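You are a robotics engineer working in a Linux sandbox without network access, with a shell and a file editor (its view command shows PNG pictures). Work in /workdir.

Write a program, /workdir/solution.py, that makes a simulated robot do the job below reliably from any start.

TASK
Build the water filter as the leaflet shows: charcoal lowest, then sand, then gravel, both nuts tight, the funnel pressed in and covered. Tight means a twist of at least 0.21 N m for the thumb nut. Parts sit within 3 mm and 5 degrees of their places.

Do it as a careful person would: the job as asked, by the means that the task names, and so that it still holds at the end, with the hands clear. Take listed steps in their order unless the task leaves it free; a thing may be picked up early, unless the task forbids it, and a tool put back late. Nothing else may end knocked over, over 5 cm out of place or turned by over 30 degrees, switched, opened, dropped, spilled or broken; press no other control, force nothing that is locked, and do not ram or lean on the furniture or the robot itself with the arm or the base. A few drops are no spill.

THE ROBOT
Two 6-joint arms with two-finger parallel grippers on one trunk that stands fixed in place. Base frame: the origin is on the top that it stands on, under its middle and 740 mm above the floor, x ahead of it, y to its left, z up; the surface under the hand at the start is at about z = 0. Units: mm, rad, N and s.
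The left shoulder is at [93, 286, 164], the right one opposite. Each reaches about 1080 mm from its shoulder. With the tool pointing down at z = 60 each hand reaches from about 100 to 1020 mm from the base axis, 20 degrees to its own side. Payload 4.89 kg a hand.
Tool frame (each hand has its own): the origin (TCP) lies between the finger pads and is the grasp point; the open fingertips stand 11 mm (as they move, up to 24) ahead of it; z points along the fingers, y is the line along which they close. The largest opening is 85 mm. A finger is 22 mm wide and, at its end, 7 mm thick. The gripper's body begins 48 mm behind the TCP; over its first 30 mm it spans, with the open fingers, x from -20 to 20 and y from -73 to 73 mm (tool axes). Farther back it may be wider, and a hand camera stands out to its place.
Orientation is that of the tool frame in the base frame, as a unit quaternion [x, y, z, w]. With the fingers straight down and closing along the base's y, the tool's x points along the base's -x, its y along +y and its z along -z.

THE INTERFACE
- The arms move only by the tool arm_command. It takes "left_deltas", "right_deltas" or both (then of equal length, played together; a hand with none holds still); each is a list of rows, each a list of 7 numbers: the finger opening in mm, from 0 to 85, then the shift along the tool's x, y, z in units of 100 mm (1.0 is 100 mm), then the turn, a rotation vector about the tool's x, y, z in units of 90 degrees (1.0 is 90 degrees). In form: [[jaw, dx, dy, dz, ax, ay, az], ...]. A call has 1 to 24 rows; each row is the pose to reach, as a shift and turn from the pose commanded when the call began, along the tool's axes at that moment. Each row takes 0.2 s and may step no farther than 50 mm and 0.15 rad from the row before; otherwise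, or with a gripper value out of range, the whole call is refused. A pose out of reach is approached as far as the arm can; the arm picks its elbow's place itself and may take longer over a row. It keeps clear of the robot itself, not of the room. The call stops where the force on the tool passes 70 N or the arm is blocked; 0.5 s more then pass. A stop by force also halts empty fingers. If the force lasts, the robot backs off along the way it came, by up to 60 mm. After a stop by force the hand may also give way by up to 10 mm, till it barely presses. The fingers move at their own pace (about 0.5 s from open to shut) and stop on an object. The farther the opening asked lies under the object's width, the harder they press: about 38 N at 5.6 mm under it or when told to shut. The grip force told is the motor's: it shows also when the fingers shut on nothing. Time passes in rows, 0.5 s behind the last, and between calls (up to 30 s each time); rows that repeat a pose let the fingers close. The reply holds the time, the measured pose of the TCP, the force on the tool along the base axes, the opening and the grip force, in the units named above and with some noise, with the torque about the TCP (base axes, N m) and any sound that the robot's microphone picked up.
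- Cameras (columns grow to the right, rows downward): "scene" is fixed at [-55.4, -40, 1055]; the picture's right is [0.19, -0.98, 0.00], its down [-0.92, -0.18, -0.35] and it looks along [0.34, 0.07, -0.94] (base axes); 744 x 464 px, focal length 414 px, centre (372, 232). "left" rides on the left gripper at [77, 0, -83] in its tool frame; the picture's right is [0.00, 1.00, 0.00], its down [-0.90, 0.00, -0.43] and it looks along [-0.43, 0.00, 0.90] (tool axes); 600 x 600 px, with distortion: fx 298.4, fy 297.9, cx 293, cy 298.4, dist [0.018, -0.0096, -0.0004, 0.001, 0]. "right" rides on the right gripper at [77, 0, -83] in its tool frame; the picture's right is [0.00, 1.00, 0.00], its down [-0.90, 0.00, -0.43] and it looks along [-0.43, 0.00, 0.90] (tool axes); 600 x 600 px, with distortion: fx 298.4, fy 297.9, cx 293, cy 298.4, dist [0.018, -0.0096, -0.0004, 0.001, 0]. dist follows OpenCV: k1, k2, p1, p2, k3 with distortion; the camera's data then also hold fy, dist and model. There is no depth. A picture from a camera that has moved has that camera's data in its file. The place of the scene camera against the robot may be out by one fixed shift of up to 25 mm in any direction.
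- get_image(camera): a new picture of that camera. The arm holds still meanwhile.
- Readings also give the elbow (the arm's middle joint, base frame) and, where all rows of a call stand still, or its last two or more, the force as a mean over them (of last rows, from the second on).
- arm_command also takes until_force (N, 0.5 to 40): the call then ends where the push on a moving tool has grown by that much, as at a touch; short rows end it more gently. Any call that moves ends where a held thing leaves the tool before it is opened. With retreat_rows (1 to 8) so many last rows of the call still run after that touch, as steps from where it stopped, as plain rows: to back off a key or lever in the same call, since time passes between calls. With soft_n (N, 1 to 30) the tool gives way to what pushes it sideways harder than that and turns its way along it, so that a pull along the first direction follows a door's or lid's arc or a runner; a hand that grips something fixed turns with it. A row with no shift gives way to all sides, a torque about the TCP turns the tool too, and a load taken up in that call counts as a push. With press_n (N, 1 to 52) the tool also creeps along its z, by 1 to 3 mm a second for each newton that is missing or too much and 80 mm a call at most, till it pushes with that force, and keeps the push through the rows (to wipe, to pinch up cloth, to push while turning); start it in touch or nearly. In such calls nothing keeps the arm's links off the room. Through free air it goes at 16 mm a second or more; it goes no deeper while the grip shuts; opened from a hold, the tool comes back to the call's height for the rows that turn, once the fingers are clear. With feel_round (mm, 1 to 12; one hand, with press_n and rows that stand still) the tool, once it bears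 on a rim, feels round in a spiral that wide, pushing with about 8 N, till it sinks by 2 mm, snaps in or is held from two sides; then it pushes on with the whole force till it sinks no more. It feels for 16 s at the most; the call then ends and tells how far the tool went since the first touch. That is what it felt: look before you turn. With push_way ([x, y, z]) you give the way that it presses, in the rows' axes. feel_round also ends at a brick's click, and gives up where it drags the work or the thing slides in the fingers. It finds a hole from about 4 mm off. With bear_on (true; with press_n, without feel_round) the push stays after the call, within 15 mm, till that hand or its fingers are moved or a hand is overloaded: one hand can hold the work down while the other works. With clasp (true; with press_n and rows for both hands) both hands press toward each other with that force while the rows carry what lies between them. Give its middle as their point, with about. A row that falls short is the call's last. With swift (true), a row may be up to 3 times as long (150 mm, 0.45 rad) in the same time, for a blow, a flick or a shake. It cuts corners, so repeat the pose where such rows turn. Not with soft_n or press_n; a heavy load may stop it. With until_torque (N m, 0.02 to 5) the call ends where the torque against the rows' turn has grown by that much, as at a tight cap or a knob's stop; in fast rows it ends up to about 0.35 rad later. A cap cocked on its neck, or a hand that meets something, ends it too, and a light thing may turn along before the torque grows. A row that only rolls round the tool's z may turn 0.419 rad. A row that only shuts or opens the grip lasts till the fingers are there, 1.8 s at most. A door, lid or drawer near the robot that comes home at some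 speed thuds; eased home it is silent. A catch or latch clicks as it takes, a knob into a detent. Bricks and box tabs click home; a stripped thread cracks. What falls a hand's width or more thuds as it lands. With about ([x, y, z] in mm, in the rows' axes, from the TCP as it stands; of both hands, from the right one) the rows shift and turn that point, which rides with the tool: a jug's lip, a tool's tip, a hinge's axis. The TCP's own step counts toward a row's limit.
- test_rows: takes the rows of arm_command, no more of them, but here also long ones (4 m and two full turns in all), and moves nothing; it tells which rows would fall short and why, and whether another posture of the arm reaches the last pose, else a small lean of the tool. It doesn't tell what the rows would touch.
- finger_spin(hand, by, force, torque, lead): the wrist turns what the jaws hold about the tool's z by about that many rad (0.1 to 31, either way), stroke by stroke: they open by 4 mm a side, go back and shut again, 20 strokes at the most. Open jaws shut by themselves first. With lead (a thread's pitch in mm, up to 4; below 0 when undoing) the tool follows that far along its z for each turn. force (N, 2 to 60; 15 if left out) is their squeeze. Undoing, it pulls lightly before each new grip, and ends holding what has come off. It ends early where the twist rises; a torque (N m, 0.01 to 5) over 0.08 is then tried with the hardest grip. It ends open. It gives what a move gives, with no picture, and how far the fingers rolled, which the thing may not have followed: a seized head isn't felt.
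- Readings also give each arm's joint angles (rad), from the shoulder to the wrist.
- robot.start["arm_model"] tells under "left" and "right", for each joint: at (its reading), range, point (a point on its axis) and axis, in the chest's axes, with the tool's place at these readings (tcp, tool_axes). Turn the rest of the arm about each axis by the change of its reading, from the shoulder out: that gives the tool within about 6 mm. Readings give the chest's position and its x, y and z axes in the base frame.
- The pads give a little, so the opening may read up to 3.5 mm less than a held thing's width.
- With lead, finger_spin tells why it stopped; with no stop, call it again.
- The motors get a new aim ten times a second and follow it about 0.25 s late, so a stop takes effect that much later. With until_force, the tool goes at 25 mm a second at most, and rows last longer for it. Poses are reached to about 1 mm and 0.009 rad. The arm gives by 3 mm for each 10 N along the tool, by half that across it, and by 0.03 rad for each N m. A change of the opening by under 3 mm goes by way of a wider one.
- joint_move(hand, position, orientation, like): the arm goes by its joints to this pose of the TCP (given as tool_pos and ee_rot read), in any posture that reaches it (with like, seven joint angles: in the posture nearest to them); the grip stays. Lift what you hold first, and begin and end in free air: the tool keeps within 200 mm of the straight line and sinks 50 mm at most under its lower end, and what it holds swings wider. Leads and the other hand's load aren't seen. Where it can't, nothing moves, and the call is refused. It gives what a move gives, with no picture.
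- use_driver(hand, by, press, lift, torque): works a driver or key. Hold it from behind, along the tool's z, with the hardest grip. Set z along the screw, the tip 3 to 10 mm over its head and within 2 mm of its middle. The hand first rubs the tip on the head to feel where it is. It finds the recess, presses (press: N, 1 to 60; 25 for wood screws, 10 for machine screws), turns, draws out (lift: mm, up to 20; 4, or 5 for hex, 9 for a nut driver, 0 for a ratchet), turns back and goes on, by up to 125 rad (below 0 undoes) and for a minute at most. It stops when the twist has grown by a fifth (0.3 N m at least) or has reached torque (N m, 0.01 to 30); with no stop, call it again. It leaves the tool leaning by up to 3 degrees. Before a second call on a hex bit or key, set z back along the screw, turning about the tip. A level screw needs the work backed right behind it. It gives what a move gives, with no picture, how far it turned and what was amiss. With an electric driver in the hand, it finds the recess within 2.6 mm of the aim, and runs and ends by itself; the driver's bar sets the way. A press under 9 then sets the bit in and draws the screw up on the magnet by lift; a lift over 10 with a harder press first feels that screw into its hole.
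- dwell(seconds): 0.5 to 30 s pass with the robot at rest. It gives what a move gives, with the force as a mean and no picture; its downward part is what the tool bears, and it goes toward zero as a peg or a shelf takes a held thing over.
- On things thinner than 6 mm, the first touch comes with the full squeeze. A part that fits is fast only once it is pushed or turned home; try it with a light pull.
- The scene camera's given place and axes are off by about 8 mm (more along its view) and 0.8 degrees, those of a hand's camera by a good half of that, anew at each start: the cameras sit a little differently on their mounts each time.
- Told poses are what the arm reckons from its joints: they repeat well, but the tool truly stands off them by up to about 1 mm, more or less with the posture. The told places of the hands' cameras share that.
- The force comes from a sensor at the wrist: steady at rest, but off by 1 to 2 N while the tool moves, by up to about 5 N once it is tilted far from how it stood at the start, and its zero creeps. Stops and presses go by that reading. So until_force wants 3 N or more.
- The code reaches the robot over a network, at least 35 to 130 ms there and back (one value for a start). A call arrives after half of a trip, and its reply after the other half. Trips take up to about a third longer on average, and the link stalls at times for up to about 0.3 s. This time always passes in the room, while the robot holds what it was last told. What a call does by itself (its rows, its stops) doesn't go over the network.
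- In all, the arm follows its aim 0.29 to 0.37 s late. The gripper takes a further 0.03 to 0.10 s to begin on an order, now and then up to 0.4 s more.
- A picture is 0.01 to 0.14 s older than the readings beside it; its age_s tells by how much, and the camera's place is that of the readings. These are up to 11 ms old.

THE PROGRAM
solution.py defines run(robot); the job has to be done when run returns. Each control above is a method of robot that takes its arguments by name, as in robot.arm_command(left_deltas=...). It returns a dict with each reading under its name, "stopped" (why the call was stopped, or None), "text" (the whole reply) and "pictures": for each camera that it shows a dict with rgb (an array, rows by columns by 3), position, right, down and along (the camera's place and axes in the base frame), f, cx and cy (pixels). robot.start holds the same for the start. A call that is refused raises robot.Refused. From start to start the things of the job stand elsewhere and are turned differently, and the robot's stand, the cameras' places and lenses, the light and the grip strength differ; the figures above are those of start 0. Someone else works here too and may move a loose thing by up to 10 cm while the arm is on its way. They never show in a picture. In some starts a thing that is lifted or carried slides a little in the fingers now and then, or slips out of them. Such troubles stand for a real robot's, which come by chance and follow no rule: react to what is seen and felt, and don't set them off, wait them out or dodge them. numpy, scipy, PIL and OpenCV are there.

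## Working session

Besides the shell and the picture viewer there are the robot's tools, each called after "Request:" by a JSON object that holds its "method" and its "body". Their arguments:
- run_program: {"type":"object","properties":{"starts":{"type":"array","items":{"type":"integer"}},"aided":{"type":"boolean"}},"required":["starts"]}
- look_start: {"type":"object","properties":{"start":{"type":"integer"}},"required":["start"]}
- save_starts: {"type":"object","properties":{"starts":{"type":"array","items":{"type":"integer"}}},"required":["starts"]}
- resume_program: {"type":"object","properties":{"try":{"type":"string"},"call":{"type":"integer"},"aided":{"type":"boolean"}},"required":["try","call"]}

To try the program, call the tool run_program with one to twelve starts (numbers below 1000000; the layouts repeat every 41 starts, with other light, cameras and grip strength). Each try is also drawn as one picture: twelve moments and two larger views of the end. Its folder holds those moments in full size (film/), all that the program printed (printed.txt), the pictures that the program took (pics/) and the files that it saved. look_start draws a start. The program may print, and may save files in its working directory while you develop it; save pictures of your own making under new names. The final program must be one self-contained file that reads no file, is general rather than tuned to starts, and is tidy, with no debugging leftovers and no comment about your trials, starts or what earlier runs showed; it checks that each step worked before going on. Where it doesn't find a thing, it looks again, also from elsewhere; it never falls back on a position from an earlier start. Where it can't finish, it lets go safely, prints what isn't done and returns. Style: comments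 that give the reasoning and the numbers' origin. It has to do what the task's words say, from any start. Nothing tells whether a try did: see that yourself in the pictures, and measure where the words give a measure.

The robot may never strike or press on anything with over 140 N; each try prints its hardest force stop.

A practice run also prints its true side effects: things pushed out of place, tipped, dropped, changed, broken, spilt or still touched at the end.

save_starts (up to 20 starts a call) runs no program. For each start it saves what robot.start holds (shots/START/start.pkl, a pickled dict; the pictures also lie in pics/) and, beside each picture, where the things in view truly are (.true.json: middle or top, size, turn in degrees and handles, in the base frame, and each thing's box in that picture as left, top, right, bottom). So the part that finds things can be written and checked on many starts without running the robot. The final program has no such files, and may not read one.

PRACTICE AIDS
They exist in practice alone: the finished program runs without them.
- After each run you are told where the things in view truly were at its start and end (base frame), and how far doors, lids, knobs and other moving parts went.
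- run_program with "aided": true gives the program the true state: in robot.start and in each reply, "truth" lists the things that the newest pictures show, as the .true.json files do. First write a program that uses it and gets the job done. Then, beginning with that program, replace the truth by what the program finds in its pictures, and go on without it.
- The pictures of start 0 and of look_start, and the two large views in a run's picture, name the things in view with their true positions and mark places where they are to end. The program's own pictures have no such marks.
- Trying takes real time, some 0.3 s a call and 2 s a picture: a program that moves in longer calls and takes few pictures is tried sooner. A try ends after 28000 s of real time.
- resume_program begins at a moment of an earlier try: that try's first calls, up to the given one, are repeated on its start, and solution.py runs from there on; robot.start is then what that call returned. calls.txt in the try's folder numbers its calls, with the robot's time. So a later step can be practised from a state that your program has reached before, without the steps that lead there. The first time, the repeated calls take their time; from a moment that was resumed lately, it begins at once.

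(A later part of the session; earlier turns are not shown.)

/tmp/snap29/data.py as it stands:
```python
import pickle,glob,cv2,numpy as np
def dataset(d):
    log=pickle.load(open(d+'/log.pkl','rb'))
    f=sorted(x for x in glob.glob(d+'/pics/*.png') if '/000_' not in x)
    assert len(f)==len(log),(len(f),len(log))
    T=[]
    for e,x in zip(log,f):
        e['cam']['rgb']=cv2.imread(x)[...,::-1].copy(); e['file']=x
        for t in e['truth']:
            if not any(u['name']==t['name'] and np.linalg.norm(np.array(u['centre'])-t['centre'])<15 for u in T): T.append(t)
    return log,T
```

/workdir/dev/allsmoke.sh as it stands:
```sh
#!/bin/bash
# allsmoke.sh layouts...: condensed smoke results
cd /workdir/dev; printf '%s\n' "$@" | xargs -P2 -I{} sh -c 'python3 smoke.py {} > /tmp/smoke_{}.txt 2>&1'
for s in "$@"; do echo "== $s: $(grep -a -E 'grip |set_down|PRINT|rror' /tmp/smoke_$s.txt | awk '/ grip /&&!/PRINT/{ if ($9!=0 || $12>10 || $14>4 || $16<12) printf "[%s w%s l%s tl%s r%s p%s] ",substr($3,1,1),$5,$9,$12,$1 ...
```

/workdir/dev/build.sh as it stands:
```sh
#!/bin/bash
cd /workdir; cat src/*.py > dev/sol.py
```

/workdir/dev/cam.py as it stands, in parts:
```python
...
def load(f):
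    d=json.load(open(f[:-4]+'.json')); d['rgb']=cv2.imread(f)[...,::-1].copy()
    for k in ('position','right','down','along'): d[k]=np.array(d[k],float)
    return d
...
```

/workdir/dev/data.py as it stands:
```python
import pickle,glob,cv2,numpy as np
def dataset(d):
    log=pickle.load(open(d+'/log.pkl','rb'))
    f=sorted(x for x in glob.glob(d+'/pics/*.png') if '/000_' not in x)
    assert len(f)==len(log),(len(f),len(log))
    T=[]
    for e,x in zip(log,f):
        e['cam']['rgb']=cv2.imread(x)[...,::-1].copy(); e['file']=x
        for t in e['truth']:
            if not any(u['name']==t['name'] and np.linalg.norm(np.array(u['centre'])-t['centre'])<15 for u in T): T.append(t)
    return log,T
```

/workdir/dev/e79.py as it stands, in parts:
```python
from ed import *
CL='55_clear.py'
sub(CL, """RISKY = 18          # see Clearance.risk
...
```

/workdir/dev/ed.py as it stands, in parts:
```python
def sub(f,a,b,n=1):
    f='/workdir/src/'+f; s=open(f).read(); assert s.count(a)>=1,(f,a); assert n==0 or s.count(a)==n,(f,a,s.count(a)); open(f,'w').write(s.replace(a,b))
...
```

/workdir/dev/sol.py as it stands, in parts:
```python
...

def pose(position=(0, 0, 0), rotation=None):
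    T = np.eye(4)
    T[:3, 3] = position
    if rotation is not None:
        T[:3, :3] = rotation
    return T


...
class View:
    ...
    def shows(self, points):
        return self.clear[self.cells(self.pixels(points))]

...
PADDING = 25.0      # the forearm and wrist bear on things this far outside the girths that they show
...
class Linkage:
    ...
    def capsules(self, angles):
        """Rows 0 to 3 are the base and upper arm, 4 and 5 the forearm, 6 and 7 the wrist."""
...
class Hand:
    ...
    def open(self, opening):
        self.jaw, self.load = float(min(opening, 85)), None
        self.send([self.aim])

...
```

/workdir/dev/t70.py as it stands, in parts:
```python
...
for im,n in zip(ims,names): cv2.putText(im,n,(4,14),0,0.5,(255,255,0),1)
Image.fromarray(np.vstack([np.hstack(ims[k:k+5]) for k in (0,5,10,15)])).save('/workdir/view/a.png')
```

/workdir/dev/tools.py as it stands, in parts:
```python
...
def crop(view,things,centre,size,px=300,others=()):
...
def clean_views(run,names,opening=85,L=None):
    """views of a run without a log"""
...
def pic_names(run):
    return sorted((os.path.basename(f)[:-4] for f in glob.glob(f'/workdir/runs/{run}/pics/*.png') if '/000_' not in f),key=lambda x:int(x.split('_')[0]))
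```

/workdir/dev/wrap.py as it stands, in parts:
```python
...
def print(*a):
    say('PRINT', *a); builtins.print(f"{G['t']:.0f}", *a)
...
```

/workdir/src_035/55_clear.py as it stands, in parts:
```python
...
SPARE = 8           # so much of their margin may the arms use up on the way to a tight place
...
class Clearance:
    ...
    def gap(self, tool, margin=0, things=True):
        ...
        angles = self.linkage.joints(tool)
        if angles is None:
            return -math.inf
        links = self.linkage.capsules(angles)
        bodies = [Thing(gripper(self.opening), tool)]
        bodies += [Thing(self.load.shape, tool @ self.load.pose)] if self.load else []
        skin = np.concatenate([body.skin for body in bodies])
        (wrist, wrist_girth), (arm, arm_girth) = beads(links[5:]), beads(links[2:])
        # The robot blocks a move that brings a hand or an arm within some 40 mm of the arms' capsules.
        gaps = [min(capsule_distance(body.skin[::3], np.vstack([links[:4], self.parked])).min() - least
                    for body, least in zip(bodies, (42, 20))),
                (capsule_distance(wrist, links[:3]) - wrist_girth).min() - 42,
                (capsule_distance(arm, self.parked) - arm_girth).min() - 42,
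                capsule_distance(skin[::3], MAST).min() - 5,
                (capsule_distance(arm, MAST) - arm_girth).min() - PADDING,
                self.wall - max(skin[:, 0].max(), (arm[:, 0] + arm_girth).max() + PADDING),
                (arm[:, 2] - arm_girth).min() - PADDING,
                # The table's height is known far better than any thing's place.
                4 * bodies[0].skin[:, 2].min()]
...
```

```bash
cd /workdir/dev; export OMP_NUM_THREADS=1; cat > e81.py <<'EOF'
from ed import *
CL='55_clear.py'
sub(CL, """        # The robot blocks a move that brings a hand or an arm within some 40 mm of the arms' capsules.
""", """        # The robot blocks a move that brings a hand or an arm within some 40 mm of the arms' capsules.
        # It knows nothing of a load, which has to stay outside their padding.
""")
sub(CL, "zip(bodies, (42, 20))", "zip(bodies, (42, PADDING + SPARE))")
EOF
PYTHONPATH=/workdir/dev python3 e81.py; cd ..; dev/mk.sh; cd dev; (./allsmoke.sh 24 21 1 13 > /tmp/smk.txt 2>&1 &) ; python3 - <<'EOF'
from tools import *
from PIL import Image
run='035_start83'; names=pic_names(run)
ids=[int(n.split('_')[0]) for n in names]
pick=[]
for i,n in enumerate(names):
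    j=json.load(open(f'/workdir/runs/{run}/pics/{n}.json'))
    if j['position'][2]<300 and ids[i]>380: pick.append(n); print(n,[round(x) for x in j['position']],[round(x,2) for x in j['along']])
ims=[np.array(Image.open(f'/workdir/runs/{run}/pics/{n}.png').resize((320,320))) for n in pick[:16]]
for im,n in zip(ims,pick): cv2.putText(im,n,(4,14),0,0.5,(255,255,0),1)
ims+=[np.zeros((320,320,3),np.uint8)]*(16-len(ims))
Image.fromarray(np.vstack([np.hstack(ims[k:k+4]) for k in (0,4,8,12)])).save('/workdir/view/a.png')
EOF
```

```text
385_right [376, -140, 202] [0.37, 0.22, -0.9]
528_left [571, -38, 139] [-0.82, 0.01, -0.57]
606_left [573, -35, 139] [-0.82, 0.0, -0.57]
676_right [569, -77, 142] [-0.79, 0.23, -0.57]
748_left [538, -35, 174] [-0.64, -0.0, -0.77]
825_right [142, 92, 179] [0.4, -0.4, -0.82]
897_left [161, 32, 200] [0.22, -0.37, -0.9]
940_right [240, 178, 224] [0.0, 0.43, -0.9]
975_right [75, -206, 210] [0.3, 0.31, -0.9]
```

View /workdir/view/a.png

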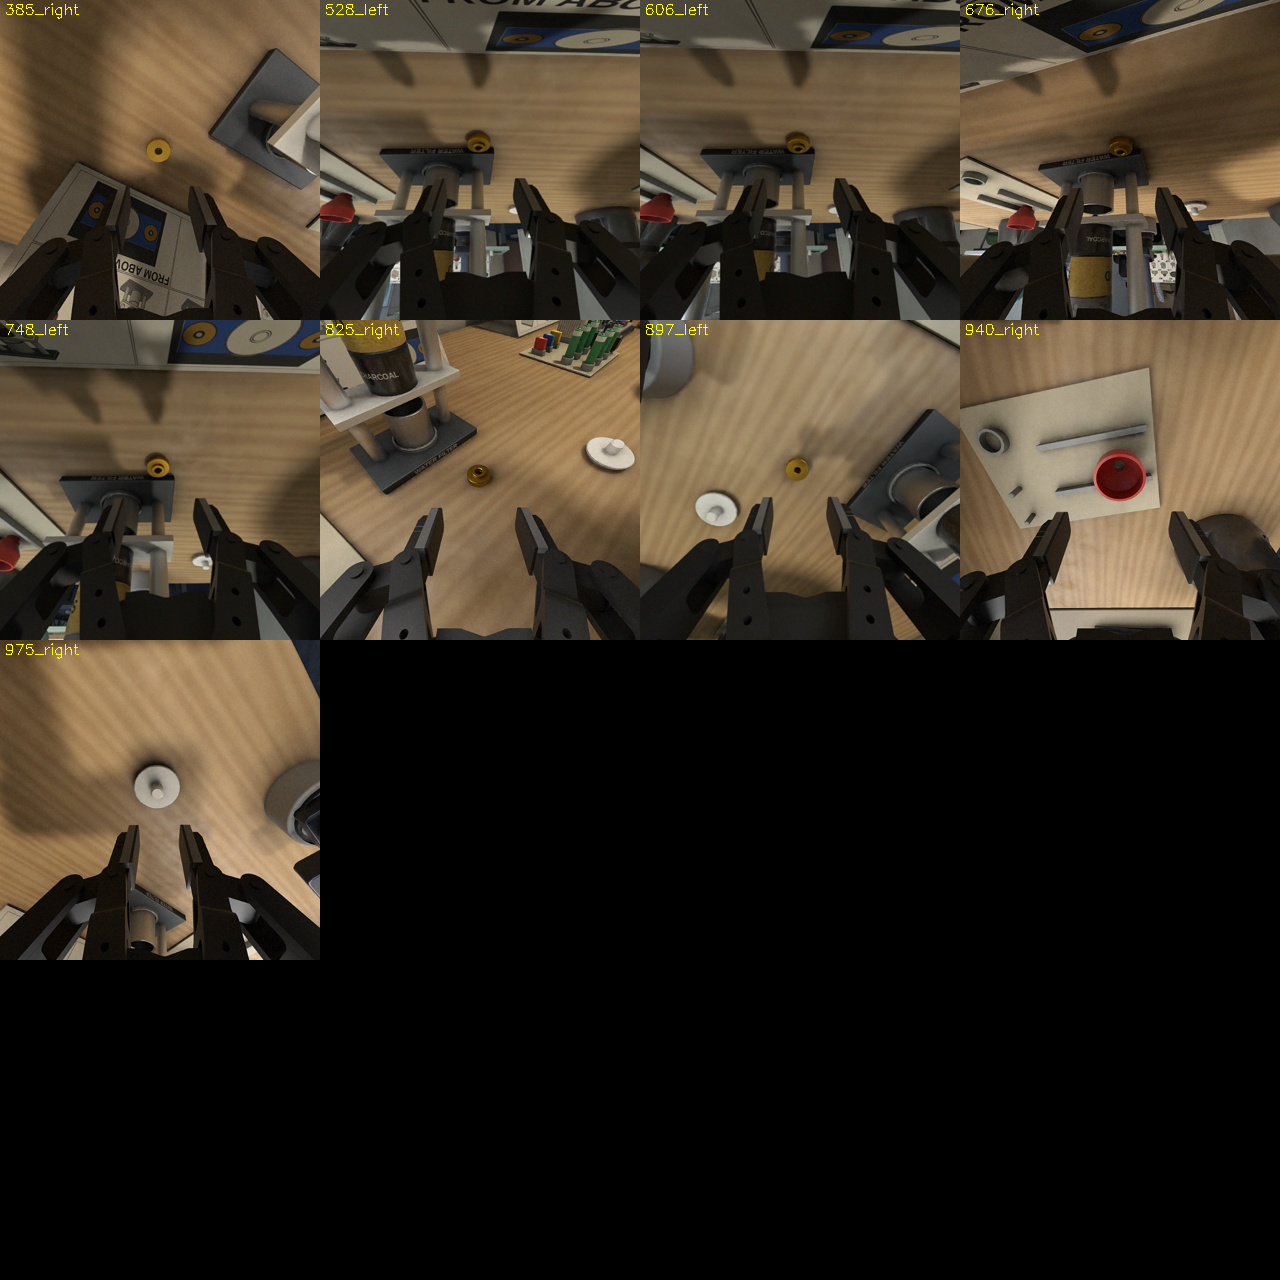

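```bash
sleep 45; cat /tmp/smk.txt; cd /workdir/dev; export OMP_NUM_THREADS=1; ./allsmoke.sh 17 22 12 23 2>&1 | cut -c1-300
```

```text
== 17: [r w24 l0 tl12 r0.0 p26] [r w52 l15 tl15 r0.0 p0] SET(set_down:charcoal) [l w20 l15 tl15 r1.2 p26] [l w20 l15 tl15 r5.3 p26] [r w59 l30 tl30 r0.3 p15.1]   The filter is built.; 
== 22: [l w24 l0 tl30 r0.1 p26] [l w52 l15 tl15 r0.0 p0] SET(set_down:charcoal) [r w52 l15 tl15 r0.0 p26] [r w30 l0 tl0 r6.5 p26]   The filter is built.; 
== 12: [r w52 l15 tl15 r0.0 p26] [l w32 l0 tl23 r0.0 p24.0] [r w59 l30 tl30 r0.0 p15.1]   The filter is built.; 
== 23: [l w52 l15 tl15 r0.0 p26] [r w30 l45 tl45 r0.0 p0] SET(set_down:second) [r w59 l30 tl30 r0.0 p15.0]   The filter is built.; 
```

```bash
cat /tmp/smk.txt | cut -c1-300; cd /workdir; dev/build.sh; cp dev/sol.py solution.py; rm -rf src_037; cp -r src src_037; awk 'length>115' solution.py
```

```text
== 24: [r w54 l30 tl25 r0.0 p0] SET(set_down:spout)   The filter is built.; 
== 21: [l w54 l30 tl37 r1.6 p0] SET(set_down:spout) [l w20 l15 tl15 r1.0 p26]   The filter is built.; 
== 1: [l w20 l15 tl15 r3.1 p26] [r w32 l15 tl8 r0.0 p21.3] [r w30 l15 tl15 r0.4 p0] SET(set_down:first)   The filter is built.; 
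== 13: [r w24 l0 tl22 r0.0 p21.8]   The filter is built.; 
```

Request:
{"method": "run_program", "body": {"starts": [104,107,108,109,110,111,112,113,114,115,116,117]}}

```text
start 104: the program ran to its end; ended at 2338 s after 1121 calls; force stops 0; side effects: none; picture: runs/037_start104/film.png
truly, at the start (base frame, mm): filter stand middle [272.0, -39.0, 111.0], turned 82.0 degrees; steel cup middle [292.0, -270.0, 26.0], turned -5.0 degrees; spacer sleeve middle [291.0, 316.0, 59.0], turned -72.0 degrees; spacer sleeve middle [307.0, 269.0, 59.0], turned -72.0 degrees; spout plate middle [124.0, 183.0, 18.0], turned 111.0 degrees; top plate middle [237.0, 224.0, 27.0], turned -72.0 degrees; charcoal cartridge middle [152.0, -252.0, 22.0], turned 172.0 degrees; sand cartridge middle [136.0, -106.0, 22.0], turned 105.0 degrees; gravel cartridge middle [391.0, -30.0, 22.0], turned 111.0 degrees; funnel lid middle [377.0, -302.0, 14.0], turned -74.0 degrees; thumb nut middle [503.0, -272.0, 8.0], turned -101.0 degrees; thumb nut middle [63.0, -93.0, 8.0], turned 6.0 degrees; funnel middle [333.0, -173.0, 26.0], turned 83.0 degrees; leaflet middle [549.0, -13.0, 133.0], turned -92.0 degrees; red fuse middle [347.0, -440.0, 23.0], turned -90.0 degrees; blue fuse middle [347.0, -476.0, 23.0], turned -90.0 degrees
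truly, at the end (base frame, mm): filter stand middle [272.0, -39.0, 111.0], turned 82.0 degrees; steel cup middle [271.0, -197.0, 27.0], turned 15.0 degrees; spacer sleeve middle [291.0, 316.0, 59.0], turned -72.0 degrees; spacer sleeve middle [307.0, 269.0, 59.0], turned -72.0 degrees; spout plate middle [124.0, 183.0, 18.0], turned 111.0 degrees; top plate middle [237.0, 224.0, 27.0], turned -72.0 degrees; charcoal cartridge middle [152.0, -252.0, 22.0], turned 172.0 degrees; sand cartridge middle [136.0, -106.0, 22.0], turned 105.0 degrees; gravel cartridge middle [391.0, -30.0, 22.0], turned 111.0 degrees; funnel lid middle [377.0, -302.0, 14.0], turned -74.0 degrees; thumb nut middle [503.0, -272.0, 8.0], turned -101.0 degrees; thumb nut middle [63.0, -93.0, 8.0], turned 6.0 degrees; funnel middle [333.0, -173.0, 26.0], turned 83.0 degrees
cup: it left the fingers
cup: no hand can grip it where it lies
cup: no hand can grip it where it lies
cup: no hand can grip it where it lies
cup: no hand can grip it where it lies
cup: no hand can grip it where it lies
cup: no hand can grip it where it lies
cup: no hand can grip it where it lies
cup: no hand can grip it where it lies
cup: no hand can grip it where it lies
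cup: no hand can grip it where it lies
cup: no hand can grip it where it lies
cup: no hand can grip it where it lies
cup: no hand can grip it where it lies
cup: no hand can grip it where it lies
cup: no hand can grip it where it lies
cup: no hand can grip it where it lies
cup: no hand can grip it where it lies
cup: no hand can grip it where it lies
cup: no hand can grip it where it lies
Not done: cup, spout plate, charcoal, sand, gravel, first sleeve, second sleeve, top plate, first nut, second nut, funnel, lid

start 107: the program ran to its end; ended at 1361 s after 588 calls; force stops 0; side effects: none; picture: runs/037_start107/film.png
truly, at the start (base frame, mm): filter stand middle [318.0, -28.0, 111.0], turned -169.0 degrees; steel cup middle [206.0, -208.0, 26.0], turned -93.0 degrees; spacer sleeve middle [339.0, 264.0, 59.0], turned -77.0 degrees; spacer sleeve middle [350.0, 215.0, 59.0], turned -77.0 degrees; spout plate middle [487.0, 283.0, 12.0], turned -104.0 degrees; top plate middle [276.0, 178.0, 27.0], turned -77.0 degrees; charcoal cartridge middle [172.0, -19.0, 22.0], turned 15.0 degrees; sand cartridge middle [512.0, -301.0, 22.0], turned -123.0 degrees; gravel cartridge middle [453.0, -92.0, 22.0], turned -25.0 degrees; funnel lid middle [388.0, -190.0, 14.0], turned -5.0 degrees; thumb nut middle [319.0, -332.0, 8.0], turned 133.0 degrees; funnel middle [378.0, 107.0, 31.0], turned -173.0 degrees; leaflet middle [603.0, -27.0, 133.0], turned -90.0 degrees; red fuse middle [397.0, -440.0, 23.0], turned -90.0 degrees; blue fuse middle [397.0, -476.0, 23.0], turned -90.0 degrees; battery cell middle [317.0, -440.0, 38.0], turned -90.0 degrees
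truly, at the end (base frame, mm): filter stand middle [315.0, -26.0, 111.0], turned -167.0 degrees; steel cup middle [315.0, -27.0, 38.0], turned -65.0 degrees; spacer sleeve middle [370.0, -12.0, 142.0], turned -95.0 degrees; spacer sleeve middle [261.0, -38.0, 142.0], turned -94.0 degrees; spout plate middle [316.0, -26.0, 83.0], turned -166.0 degrees; top plate middle [316.0, -26.0, 206.0], turned -167.0 degrees; charcoal cartridge middle [316.0, -26.0, 109.0], turned -135.0 degrees; sand cartridge middle [316.0, -26.0, 145.0], turned -95.0 degrees; gravel cartridge middle [316.0, -26.0, 181.0], turned -12.0 degrees; funnel lid middle [317.0, -26.0, 264.0], turned 24.0 degrees; thumb nut middle [370.0, -13.0, 212.0], turned 170.0 degrees; thumb nut middle [261.0, -38.0, 212.0], turned 34.0 degrees; funnel middle [316.0, -26.0, 232.0], turned 170.0 degrees
first nut: it left the fingers
The filter is built.

start 108: the program ran to its end; ended at 1452 s after 489 calls; force stops 0; side effects: none; picture: runs/037_start108/film.png
truly, at the start (base frame, mm): filter stand middle [239.0, -16.0, 111.0], turned -67.0 degrees; steel cup middle [345.0, -188.0, 26.0], turned 176.0 degrees; spacer sleeve middle [432.0, 268.0, 59.0], turned -99.0 degrees; spacer sleeve middle [424.0, 219.0, 59.0], turned -99.0 degrees; spout plate middle [213.0, 243.0, 15.0], turned -172.0 degrees; top plate middle [342.0, 212.0, 27.0], turned -99.0 degrees; charcoal cartridge middle [427.0, -112.0, 22.0], turned -10.0 degrees; sand cartridge middle [467.0, 3.0, 22.0], turned 106.0 degrees; gravel cartridge middle [155.0, -206.0, 22.0], turned -11.0 degrees; funnel lid middle [580.0, -348.0, 14.0], turned -77.0 degrees; thumb nut middle [204.0, -289.0, 8.0], turned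 -163.0 degrees; thumb nut middle [403.0, -333.0, 8.0], turned -70.0 degrees; funnel middle [422.0, 118.0, 31.0], turned -85.0 degrees; leaflet middle [623.0, -62.0, 133.0], turned -90.0 degrees; red fuse middle [397.0, -440.0, 23.0], turned -90.0 degrees; blue fuse middle [397.0, -476.0, 23.0], turned -90.0 degrees
truly, at the end (base frame, mm): filter stand middle [238.0, -15.0, 111.0], turned -67.0 degrees; steel cup middle [238.0, -16.0, 38.0], turned -131.0 degrees; spacer sleeve middle [260.0, -66.0, 142.0], turned -179.0 degrees; spacer sleeve middle [216.0, 37.0, 142.0], turned 164.0 degrees; spout plate middle [239.0, -15.0, 83.0], turned 113.0 degrees; top plate middle [238.0, -16.0, 206.0], turned -67.0 degrees; charcoal cartridge middle [238.0, -16.0, 109.0], turned 13.0 degrees; sand cartridge middle [238.0, -15.0, 145.0], turned 99.0 degrees; gravel cartridge middle [238.0, -16.0, 181.0], turned 26.0 degrees; funnel lid middle [237.0, -15.0, 264.0], turned -53.0 degrees; thumb nut middle [260.0, -67.0, 212.0], turned -164.0 degrees; thumb nut middle [216.0, 37.0, 212.0], turned -14.0 degrees; funnel middle [238.0, -16.0, 232.0], turned -107.0 degrees
first nut: it does not come tight
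The filter is built.

start 109: the program ran to its end; ended at 1728 s after 788 calls; force stops 0; side effects: none; picture: runs/037_start109/film.png
truly, at the start (base frame, mm): filter stand middle [338.0, 2.0, 111.0], turned -91.0 degrees; steel cup middle [185.0, 0.0, 26.0], turned -120.0 degrees; spacer sleeve middle [458.0, 304.0, 59.0], turned -93.0 degrees; spacer sleeve middle [456.0, 254.0, 59.0], turned -93.0 degrees; spout plate middle [122.0, 111.0, 12.0], turned 3.0 degrees; top plate middle [527.0, 323.0, 10.0], turned -87.0 degrees; charcoal cartridge middle [184.0, -142.0, 22.0], turned 146.0 degrees; sand cartridge middle [453.0, 71.0, 22.0], turned 56.0 degrees; gravel cartridge middle [296.0, -234.0, 22.0], turned 25.0 degrees; funnel lid middle [347.0, -135.0, 14.0], turned 122.0 degrees; thumb nut middle [233.0, 96.0, 8.0], turned 95.0 degrees; thumb nut middle [559.0, -344.0, 8.0], turned 133.0 degrees; funnel middle [241.0, 403.0, 26.0], turned 43.0 degrees; leaflet middle [608.0, 9.0, 133.0], turned -90.0 degrees; parts holder middle [370.0, 238.0, 14.0], turned -93.0 degrees; red fuse middle [397.0, -390.0, 23.0], turned -90.0 degrees
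truly, at the end (base frame, mm): filter stand middle [338.0, 3.0, 111.0], turned -91.0 degrees; steel cup middle [338.0, 2.0, 38.0], turned -136.0 degrees; spacer sleeve middle [338.0, -53.0, 142.0], turned -154.0 degrees; spacer sleeve middle [339.0, 59.0, 142.0], turned 41.0 degrees; spout plate middle [337.0, 4.0, 83.0], turned -91.0 degrees; top plate middle [338.0, 3.0, 206.0], turned -91.0 degrees; charcoal cartridge middle [338.0, 4.0, 109.0], turned 56.0 degrees; sand cartridge middle [338.0, 3.0, 145.0], turned -110.0 degrees; gravel cartridge middle [338.0, 3.0, 181.0], turned 55.0 degrees; funnel lid middle [339.0, 2.0, 264.0], turned 121.0 degrees; thumb nut middle [339.0, 59.0, 212.0], turned 81.0 degrees; thumb nut middle [337.0, -53.0, 212.0], turned 150.0 degrees; funnel middle [338.0, 3.0, 232.0], turned -170.0 degrees
sand: it left the fingers
first nut: it left the fingers
first nut: it left the fingers
lid: it does not lie in the fingers as it should
The filter is built.

start 110: the program ran to its end; ended at 1196 s after 436 calls; force stops 0; side effects: none; picture: runs/037_start110/film.png
truly, at the start (base frame, mm): filter stand middle [199.0, -67.0, 111.0], turned 152.0 degrees; steel cup middle [426.0, -204.0, 26.0], turned -6.0 degrees; spacer sleeve middle [445.0, 215.0, 59.0], turned -90.0 degrees; spacer sleeve middle [445.0, 165.0, 59.0], turned -90.0 degrees; spout plate middle [157.0, 107.0, 12.0], turned -117.0 degrees; top plate middle [417.0, 39.0, 20.0], turned 55.0 degrees; charcoal cartridge middle [240.0, -235.0, 22.0], turned -172.0 degrees; sand cartridge middle [191.0, -346.0, 22.0], turned 38.0 degrees; gravel cartridge middle [581.0, -395.0, 22.0], turned 111.0 degrees; funnel lid middle [323.0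, -205.0, 14.0], turned -179.0 degrees; thumb nut middle [300.0, -405.0, 8.0], turned -2.0 degrees; thumb nut middle [428.0, -295.0, 8.0], turned -97.0 degrees; funnel middle [329.0, 346.0, 26.0], turned -5.0 degrees; leaflet middle [614.0, -110.0, 133.0], turned -90.0 degrees; parts holder middle [360.0, 145.0, 14.0], turned -90.0 degrees; red fuse middle [397.0, -490.0, 23.0], turned -90.0 degrees
truly, at the end (base frame, mm): filter stand middle [198.0, -67.0, 111.0], turned 151.0 degrees; steel cup middle [198.0, -66.0, 38.0], turned -5.0 degrees; spacer sleeve middle [150.0, -40.0, 142.0], turned -133.0 degrees; spout plate middle [198.0, -67.0, 83.0], turned -29.0 degrees; top plate middle [198.0, -66.0, 206.0], turned 151.0 degrees; charcoal cartridge middle [197.0, -67.0, 109.0], turned -171.0 degrees; sand cartridge middle [198.0, -67.0, 145.0], turned 160.0 degrees; gravel cartridge middle [198.0, -67.0, 181.0], turned 172.0 degrees; funnel lid middle [198.0, -66.0, 264.0], turned -147.0 degrees; thumb nut middle [149.0, -40.0, 212.0], turned 32.0 degrees; thumb nut middle [247.0, -93.0, 212.0], turned 83.0 degrees; funnel middle [198.0, -66.0, 232.0], turned -78.0 degrees
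The filter is built.

start 111: the program ran to its end; ended at 1136 s after 548 calls; force stops 0; side effects: none; picture: runs/037_start111/film.png
truly, at the start (base frame, mm): filter stand middle [167.0, 37.0, 111.0], turned 73.0 degrees; steel cup middle [268.0, -139.0, 26.0], turned -23.0 degrees; spacer sleeve middle [445.0, 315.0, 59.0], turned -90.0 degrees; spacer sleeve middle [445.0, 265.0, 59.0], turned -90.0 degrees; spout plate middle [200.0, 234.0, 12.0], turned 106.0 degrees; top plate middle [347.0, 74.0, 18.0], turned 14.0 degrees; charcoal cartridge middle [462.0, -225.0, 22.0], turned 78.0 degrees; sand cartridge middle [292.0, -226.0, 22.0], turned -162.0 degrees; gravel cartridge middle [125.0, -211.0, 22.0], turned 39.0 degrees; funnel lid middle [415.0, -134.0, 14.0], turned 59.0 degrees; thumb nut middle [375.0, -223.0, 8.0], turned 130.0 degrees; thumb nut middle [401.0, 53.0, 8.0], turned 14.0 degrees; funnel middle [526.0, 280.0, 26.0], turned -60.0 degrees; leaflet middle [611.0, 3.0, 133.0], turned -91.0 degrees; red fuse middle [397.0, -390.0, 23.0], turned -90.0 degrees; parts holder middle [360.0, 245.0, 14.0], turned -90.0 degrees
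truly, at the end (base frame, mm): filter stand middle [167.0, 37.0, 111.0], turned 73.0 degrees; steel cup middle [167.0, 37.0, 38.0], turned -25.0 degrees; spacer sleeve middle [445.0, 315.0, 59.0], turned -90.0 degrees; spacer sleeve middle [445.0, 265.0, 59.0], turned -90.0 degrees; spout plate middle [166.0, 37.0, 226.0], turned 79.0 degrees; top plate middle [347.0, 74.0, 18.0], turned 14.0 degrees; charcoal cartridge middle [462.0, -225.0, 22.0], turned 78.0 degrees; sand cartridge middle [292.0, -226.0, 22.0], turned -162.0 degrees; gravel cartridge middle [125.0, -211.0, 22.0], turned 39.0 degrees; funnel lid middle [415.0, -134.0, 14.0], turned 59.0 degrees; thumb nut middle [375.0, -223.0, 8.0], turned 130.0 degrees; thumb nut middle [401.0, 53.0, 8.0], turned 14.0 degrees; funnel middle [526.0, 280.0, 26.0], turned -60.0 degrees
spout plate: it left the fingers
spout plate: it is not where it was
spout plate: it is not where it was
the spout plate is not to be seen
Not done: spout plate, charcoal, sand, gravel, first sleeve, second sleeve, top plate, first nut, second nut, funnel, lid

start 112: the program ran to its end; ended at 1074 s after 421 calls; force stops 0; side effects: none; picture: runs/037_start112/film.png
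truly, at the start (base frame, mm): filter stand middle [267.0, 12.0, 111.0], turned 101.0 degrees; steel cup middle [194.0, -295.0, 26.0], turned -146.0 degrees; spacer sleeve middle [445.0, 315.0, 59.0], turned -90.0 degrees; spacer sleeve middle [445.0, 265.0, 59.0], turned -90.0 degrees; spout plate middle [579.0, 264.0, 12.0], turned 81.0 degrees; top plate middle [254.0, 320.0, 19.0], turned -18.0 degrees; charcoal cartridge middle [399.0, 31.0, 22.0], turned -148.0 degrees; sand cartridge middle [418.0, -169.0, 22.0], turned 38.0 degrees; gravel cartridge middle [331.0, -277.0, 22.0], turned 127.0 degrees; funnel lid middle [421.0, -294.0, 14.0], turned 23.0 degrees; thumb nut middle [316.0, -149.0, 8.0], turned 150.0 degrees; thumb nut middle [147.0, -173.0, 8.0], turned -157.0 degrees; funnel middle [107.0, 103.0, 26.0], turned -72.0 degrees; leaflet middle [601.0, -78.0, 133.0], turned -89.0 degrees; red fuse middle [397.0, -390.0, 23.0], turned -90.0 degrees; blue fuse middle [397.0, -426.0, 23.0], turned -90.0 degrees
truly, at the end (base frame, mm): filter stand middle [266.0, 11.0, 111.0], turned 101.0 degrees; steel cup middle [265.0, 11.0, 38.0], turned -105.0 degrees; spacer sleeve middle [276.0, -44.0, 142.0], turned -155.0 degrees; spacer sleeve middle [256.0, 66.0, 142.0], turned -169.0 degrees; spout plate middle [265.0, 11.0, 83.0], turned -79.0 degrees; top plate middle [265.0, 11.0, 206.0], turned -79.0 degrees; charcoal cartridge middle [266.0, 11.0, 109.0], turned -152.0 degrees; sand cartridge middle [265.0, 11.0, 145.0], turned 34.0 degrees; gravel cartridge middle [265.0, 11.0, 181.0], turned 138.0 degrees; funnel lid middle [265.0, 12.0, 264.0], turned 64.0 degrees; thumb nut middle [255.0, 66.0, 212.0], turned 146.0 degrees; thumb nut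 middle [276.0, -44.0, 212.0], turned 21.0 degrees; funnel middle [265.0, 11.0, 232.0], turned -91.0 degrees
The filter is built.

start 113: the program ran to its end; ended at 1229 s after 505 calls; force stops 0; side effects: none; picture: runs/037_start113/film.png
truly, at the start (base frame, mm): filter stand middle [275.0, 9.0, 111.0], turned -175.0 degrees; steel cup middle [353.0, -327.0, 26.0], turned -108.0 degrees; spacer sleeve middle [445.0, 265.0, 59.0], turned -90.0 degrees; spacer sleeve middle [445.0, 215.0, 59.0], turned -90.0 degrees; spout plate middle [190.0, 312.0, 12.0], turned -155.0 degrees; top plate middle [301.0, 171.0, 25.0], turned -9.0 degrees; charcoal cartridge middle [280.0, -202.0, 22.0], turned 55.0 degrees; sand cartridge middle [393.0, -201.0, 22.0], turned 103.0 degrees; gravel cartridge middle [459.0, -15.0, 22.0], turned 150.0 degrees; funnel lid middle [211.0, -311.0, 14.0], turned 22.0 degrees; thumb nut middle [425.0, -108.0, 8.0], turned 29.0 degrees; thumb nut middle [368.0, -87.0, 8.0], turned -24.0 degrees; funnel middle [471.0, 365.0, 26.0], turned 85.0 degrees; leaflet middle [617.0, -52.0, 133.0], turned -89.0 degrees; red fuse middle [397.0, -440.0, 23.0], turned -90.0 degrees; blue fuse middle [397.0, -476.0, 23.0], turned -90.0 degrees
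truly, at the end (base frame, mm): filter stand middle [275.0, 8.0, 111.0], turned -175.0 degrees; steel cup middle [274.0, 7.0, 38.0], turned -44.0 degrees; spacer sleeve middle [330.0, 12.0, 142.0], turned -124.0 degrees; spacer sleeve middle [219.0, 3.0, 142.0], turned -10.0 degrees; spout plate middle [274.0, 7.0, 83.0], turned 5.0 degrees; top plate middle [275.0, 8.0, 206.0], turned -176.0 degrees; charcoal cartridge middle [275.0, 7.0, 109.0], turned 89.0 degrees; sand cartridge middle [274.0, 7.0, 145.0], turned 138.0 degrees; gravel cartridge middle [275.0, 7.0, 181.0], turned 170.0 degrees; funnel lid middle [274.0, 7.0, 264.0], turned 57.0 degrees; thumb nut middle [219.0, 3.0, 212.0], turned 25.0 degrees; thumb nut middle [331.0, 12.0, 212.0], turned -18.0 degrees; funnel middle [275.0, 8.0, 232.0], turned 28.0 degrees
funnel: the fingers did not get hold of it
The filter is built.

start 114: the program ran to its end; ended at 1279 s after 497 calls; force stops 0; side effects: none; picture: runs/037_start114/film.png
truly, at the start (base frame, mm): filter stand middle [146.0, 17.0, 111.0], turned 65.0 degrees; steel cup middle [451.0, -99.0, 26.0], turned 177.0 degrees; spacer sleeve middle [407.0, 320.0, 59.0], turned -89.0 degrees; spacer sleeve middle [408.0, 270.0, 59.0], turned -89.0 degrees; spout plate middle [116.0, 245.0, 12.0], turned 71.0 degrees; top plate middle [384.0, 124.0, 10.0], turned -180.0 degrees; charcoal cartridge middle [324.0, -42.0, 22.0], turned -84.0 degrees; sand cartridge middle [397.0, -180.0, 22.0], turned -8.0 degrees; gravel cartridge middle [591.0, -284.0, 22.0], turned 157.0 degrees; funnel lid middle [159.0, -268.0, 14.0], turned -160.0 degrees; thumb nut middle [407.0, -290.0, 8.0], turned 148.0 degrees; thumb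 nut middle [286.0, -206.0, 8.0], turned -161.0 degrees; funnel middle [407.0, 43.0, 26.0], turned 92.0 degrees; leaflet middle [608.0, 9.0, 133.0], turned -89.0 degrees; red fuse middle [397.0, -390.0, 23.0], turned -90.0 degrees; blue fuse middle [397.0, -426.0, 23.0], turned -90.0 degrees
truly, at the end (base frame, mm): filter stand middle [146.0, 17.0, 111.0], turned 65.0 degrees; steel cup middle [145.0, 17.0, 38.0], turned -103.0 degrees; spacer sleeve middle [169.0, 68.0, 142.0], turned -63.0 degrees; spacer sleeve middle [122.0, -33.0, 142.0], turned 156.0 degrees; spout plate middle [145.0, 18.0, 83.0], turned 65.0 degrees; top plate middle [145.0, 17.0, 206.0], turned 65.0 degrees; charcoal cartridge middle [145.0, 18.0, 109.0], turned -19.0 degrees; sand cartridge middle [145.0, 18.0, 145.0], turned 12.0 degrees; gravel cartridge middle [145.0, 17.0, 181.0], turned -131.0 degrees; funnel lid middle [145.0, 17.0, 264.0], turned -141.0 degrees; thumb nut middle [122.0, -33.0, 212.0], turned 115.0 degrees; thumb nut middle [169.0, 68.0, 212.0], turned 30.0 degrees; funnel middle [145.0, 17.0, 232.0], turned 67.0 degrees
gravel: the fingers did not get hold of it
The filter is built.

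start 115: the program ran to its end; ended at 1196 s after 480 calls; force stops 0; side effects: none; picture: runs/037_start115/film.png
truly, at the start (base frame, mm): filter stand middle [282.0, -74.0, 111.0], turned 86.0 degrees; steel cup middle [155.0, 17.0, 26.0], turned -160.0 degrees; spacer sleeve middle [382.0, 272.0, 59.0], turned -79.0 degrees; spacer sleeve middle [391.0, 223.0, 59.0], turned -79.0 degrees; spout plate middle [212.0, 217.0, 18.0], turned 99.0 degrees; top plate middle [418.0, 36.0, 20.0], turned -83.0 degrees; charcoal cartridge middle [113.0, -154.0, 22.0], turned -147.0 degrees; sand cartridge middle [421.0, -242.0, 22.0], turned -101.0 degrees; gravel cartridge middle [380.0, -396.0, 22.0], turned 128.0 degrees; funnel lid middle [312.0, -252.0, 14.0], turned -2.0 degrees; thumb nut middle [228.0, -371.0, 8.0], turned -38.0 degrees; funnel middle [556.0, 231.0, 26.0], turned 129.0 degrees; leaflet middle [615.0, -125.0, 133.0], turned -89.0 degrees; red fuse middle [397.0, -490.0, 23.0], turned -90.0 degrees; parts holder middle [311.0, 188.0, 14.0], turned -79.0 degrees; blue fuse middle [397.0, -526.0, 23.0], turned -90.0 degrees
truly, at the end (base frame, mm): filter stand middle [282.0, -73.0, 111.0], turned 87.0 degrees; steel cup middle [282.0, -74.0, 38.0], turned -178.0 degrees; spout plate middle [283.0, -73.0, 83.0], turned 86.0 degrees; top plate middle [283.0, -74.0, 206.0], turned -94.0 degrees; charcoal cartridge middle [283.0, -73.0, 109.0], turned -150.0 degrees; sand cartridge middle [283.0, -73.0, 145.0], turned -60.0 degrees; gravel cartridge middle [283.0, -73.0, 181.0], turned -175.0 degrees; funnel lid middle [283.0, -74.0, 264.0], turned 25.0 degrees; thumb nut middle [279.0, -129.0, 212.0], turned 66.0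 degrees; thumb nut middle [285.0, -17.0, 212.0], turned -67.0 degrees; funnel middle [283.0, -74.0, 232.0], turned 80.0 degrees
The filter is built.

start 116: the program ran to its end; ended at 1147 s after 435 calls; force stops 0; side effects: none; picture: runs/037_start116/film.png
truly, at the start (base frame, mm): filter stand middle [348.0, -38.0, 111.0], turned -94.0 degrees; steel cup middle [455.0, -8.0, 26.0], turned -115.0 degrees; spacer sleeve middle [453.0, 276.0, 59.0], turned -91.0 degrees; spacer sleeve middle [453.0, 226.0, 59.0], turned -91.0 degrees; spout plate middle [301.0, 163.0, 19.0], turned 89.0 degrees; top plate middle [375.0, 339.0, 13.0], turned -76.0 degrees; charcoal cartridge middle [389.0, -192.0, 22.0], turned 98.0 degrees; sand cartridge middle [242.0, 4.0, 22.0], turned -29.0 degrees; gravel cartridge middle [252.0, -207.0, 22.0], turned 72.0 degrees; funnel lid middle [556.0, -344.0, 14.0], turned -92.0 degrees; thumb nut middle [384.0, -343.0, 8.0], turned -163.0 degrees; thumb nut middle [167.0, -303.0, 8.0], turned 63.0 degrees; funnel middle [130.0, 177.0, 26.0], turned 167.0 degrees; leaflet middle [618.0, -60.0, 133.0], turned -89.0 degrees; red fuse middle [397.0, -440.0, 23.0], turned -90.0 degrees; blue fuse middle [397.0, -476.0, 23.0], turned -90.0 degrees
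truly, at the end (base frame, mm): filter stand middle [348.0, -37.0, 111.0], turned -94.0 degrees; steel cup middle [349.0, -37.0, 38.0], turned -105.0 degrees; spacer sleeve middle [345.0, -93.0, 142.0], turned -80.0 degrees; spacer sleeve middle [352.0, 18.0, 142.0], turned -79.0 degrees; spout plate middle [348.0, -37.0, 83.0], turned 87.0 degrees; top plate middle [349.0, -38.0, 206.0], turned -93.0 degrees; charcoal cartridge middle [348.0, -38.0, 109.0], turned 124.0 degrees; sand cartridge middle [349.0, -38.0, 145.0], turned -33.0 degrees; gravel cartridge middle [349.0, -38.0, 181.0], turned 98.0 degrees; funnel lid middle [349.0, -38.0, 264.0], turned -51.0 degrees; thumb nut middle [352.0, 18.0, 212.0], turned -162.0 degrees; thumb nut middle [345.0, -93.0, 212.0], turned 79.0 degrees; funnel middle [349.0, -38.0, 232.0], turned 133.0 degrees
The filter is built.

start 117: the program ran to its end; ended at 1371 s after 518 calls; force stops 0; side effects: none; picture: runs/037_start117/film.png
truly, at the start (base frame, mm): filter stand middle [334.0, -36.0, 111.0], turned -64.0 degrees; steel cup middle [98.0, -178.0, 26.0], turned -66.0 degrees; spacer sleeve middle [445.0, 315.0, 59.0], turned -90.0 degrees; spacer sleeve middle [445.0, 265.0, 59.0], turned -90.0 degrees; spout plate middle [145.0, 179.0, 12.0], turned -16.0 degrees; top plate middle [364.0, 367.0, 10.0], turned 180.0 degrees; charcoal cartridge middle [165.0, 80.0, 22.0], turned -81.0 degrees; sand cartridge middle [351.0, -190.0, 22.0], turned 41.0 degrees; gravel cartridge middle [297.0, -283.0, 22.0], turned 158.0 degrees; funnel lid middle [606.0, -304.0, 14.0], turned 180.0 degrees; thumb nut middle [468.0, -145.0, 8.0], turned -153.0 degrees; thumb nut middle [275.0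, -203.0, 8.0], turned 88.0 degrees; funnel middle [582.0, 272.0, 26.0], turned 85.0 degrees; leaflet middle [607.0, -2.0, 133.0], turned -89.0 degrees; red fuse middle [397.0, -390.0, 23.0], turned -90.0 degrees; parts holder middle [360.0, 245.0, 14.0], turned -90.0 degrees
truly, at the end (base frame, mm): filter stand middle [333.0, -36.0, 111.0], turned -64.0 degrees; steel cup middle [333.0, -37.0, 38.0], turned -54.0 degrees; spacer sleeve middle [356.0, -87.0, 142.0], turned -19.0 degrees; spacer sleeve middle [309.0, 13.0, 142.0], turned 58.0 degrees; spout plate middle [333.0, -37.0, 83.0], turned -64.0 degrees; top plate middle [332.0, -37.0, 206.0], turned 116.0 degrees; charcoal cartridge middle [333.0, -37.0, 109.0], turned -70.0 degrees; sand cartridge middle [333.0, -37.0, 145.0], turned 82.0 degrees; gravel cartridge middle [333.0, -37.0, 181.0], turned -132.0 degrees; funnel lid middle [333.0, -37.0, 264.0], turned -140.0 degrees; thumb nut middle [357.0, -87.0, 212.0], turned -168.0 degrees; thumb nut middle [309.0, 14.0, 212.0], turned 71.0 degrees; funnel middle [332.0, -37.0, 232.0], turned -10.0 degrees
cup: the fingers did not get hold of it
The filter is built.
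```

```bash
cd /workdir/dev; export OMP_NUM_THREADS=1; cat > t73.py <<'EOF'
from tools import *
from PIL import Image
rows=[]
for run,c,size,lo in (('037_start104',(285,-190,27),300,14),('037_start111',(166,37,180),330,17)):
    names=pic_names(run); print(run,names[:50])
    V,L=clean_views(run,names[lo:lo+30])
    ims=[]
    for v,n in zip(V,names[lo:]):
        if v.shows(np.array([c],float)).all():
            im=crop(v,[],c,size,250); cv2.putText(im,n,(4,14),0,0.5,(255,255,0),1); ims.append(im)
    ims=(ims+[np.zeros((250,250,3),np.uint8)]*10)[:10]
    rows+= [np.hstack(ims[:5]),np.hstack(ims[5:])]
Image.fromarray(np.vstack(rows)).save('/workdir/view/a.png')
EOF
python3 t73.py
```

```text
037_start104 ['013_left', '018_left', '023_left', '027_left', '032_left', '037_left', '049_right', '054_right', '059_right', '063_right', '068_right', '073_right', '081_right', '098_right', '103_right', '107_right', '112_right', '116_right', '121_right', '131_left', '136_left', '140_left', '144_left', '149_left', '153_left', '161_left', '165_left', '169_left', '174_left', '178_left', '182_left', '193_right', '197_right', '201_right', '205_right', '210_right', '214_right', '221_right', '225_right', '230_right', '234_right', '238_right', '242_right', '252_left', '256_left', '261_left', '265_left', '269_left', '273_left', '280_left']
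037_start111 ['013_left', '018_left', '023_left', '027_left', '032_left', '037_left', '049_right', '054_right', '059_right', '063_right', '068_right', '073_right', '081_right', '092_right', '098_right', '105_right', '111_right', '122_right', '132_right', '136_right', '140_right', '145_right', '149_right', '154_right', '164_left', '169_left', '173_left', '177_left', '182_left', '186_left', '191_left', '195_left', '200_left', '204_left', '209_left', '214_left', '223_right', '227_right', '231_right', '236_right', '241_right', '245_right', '251_right', '256_right', '260_right', '265_right', '269_right', '273_right', '277_right', '287_left']
```

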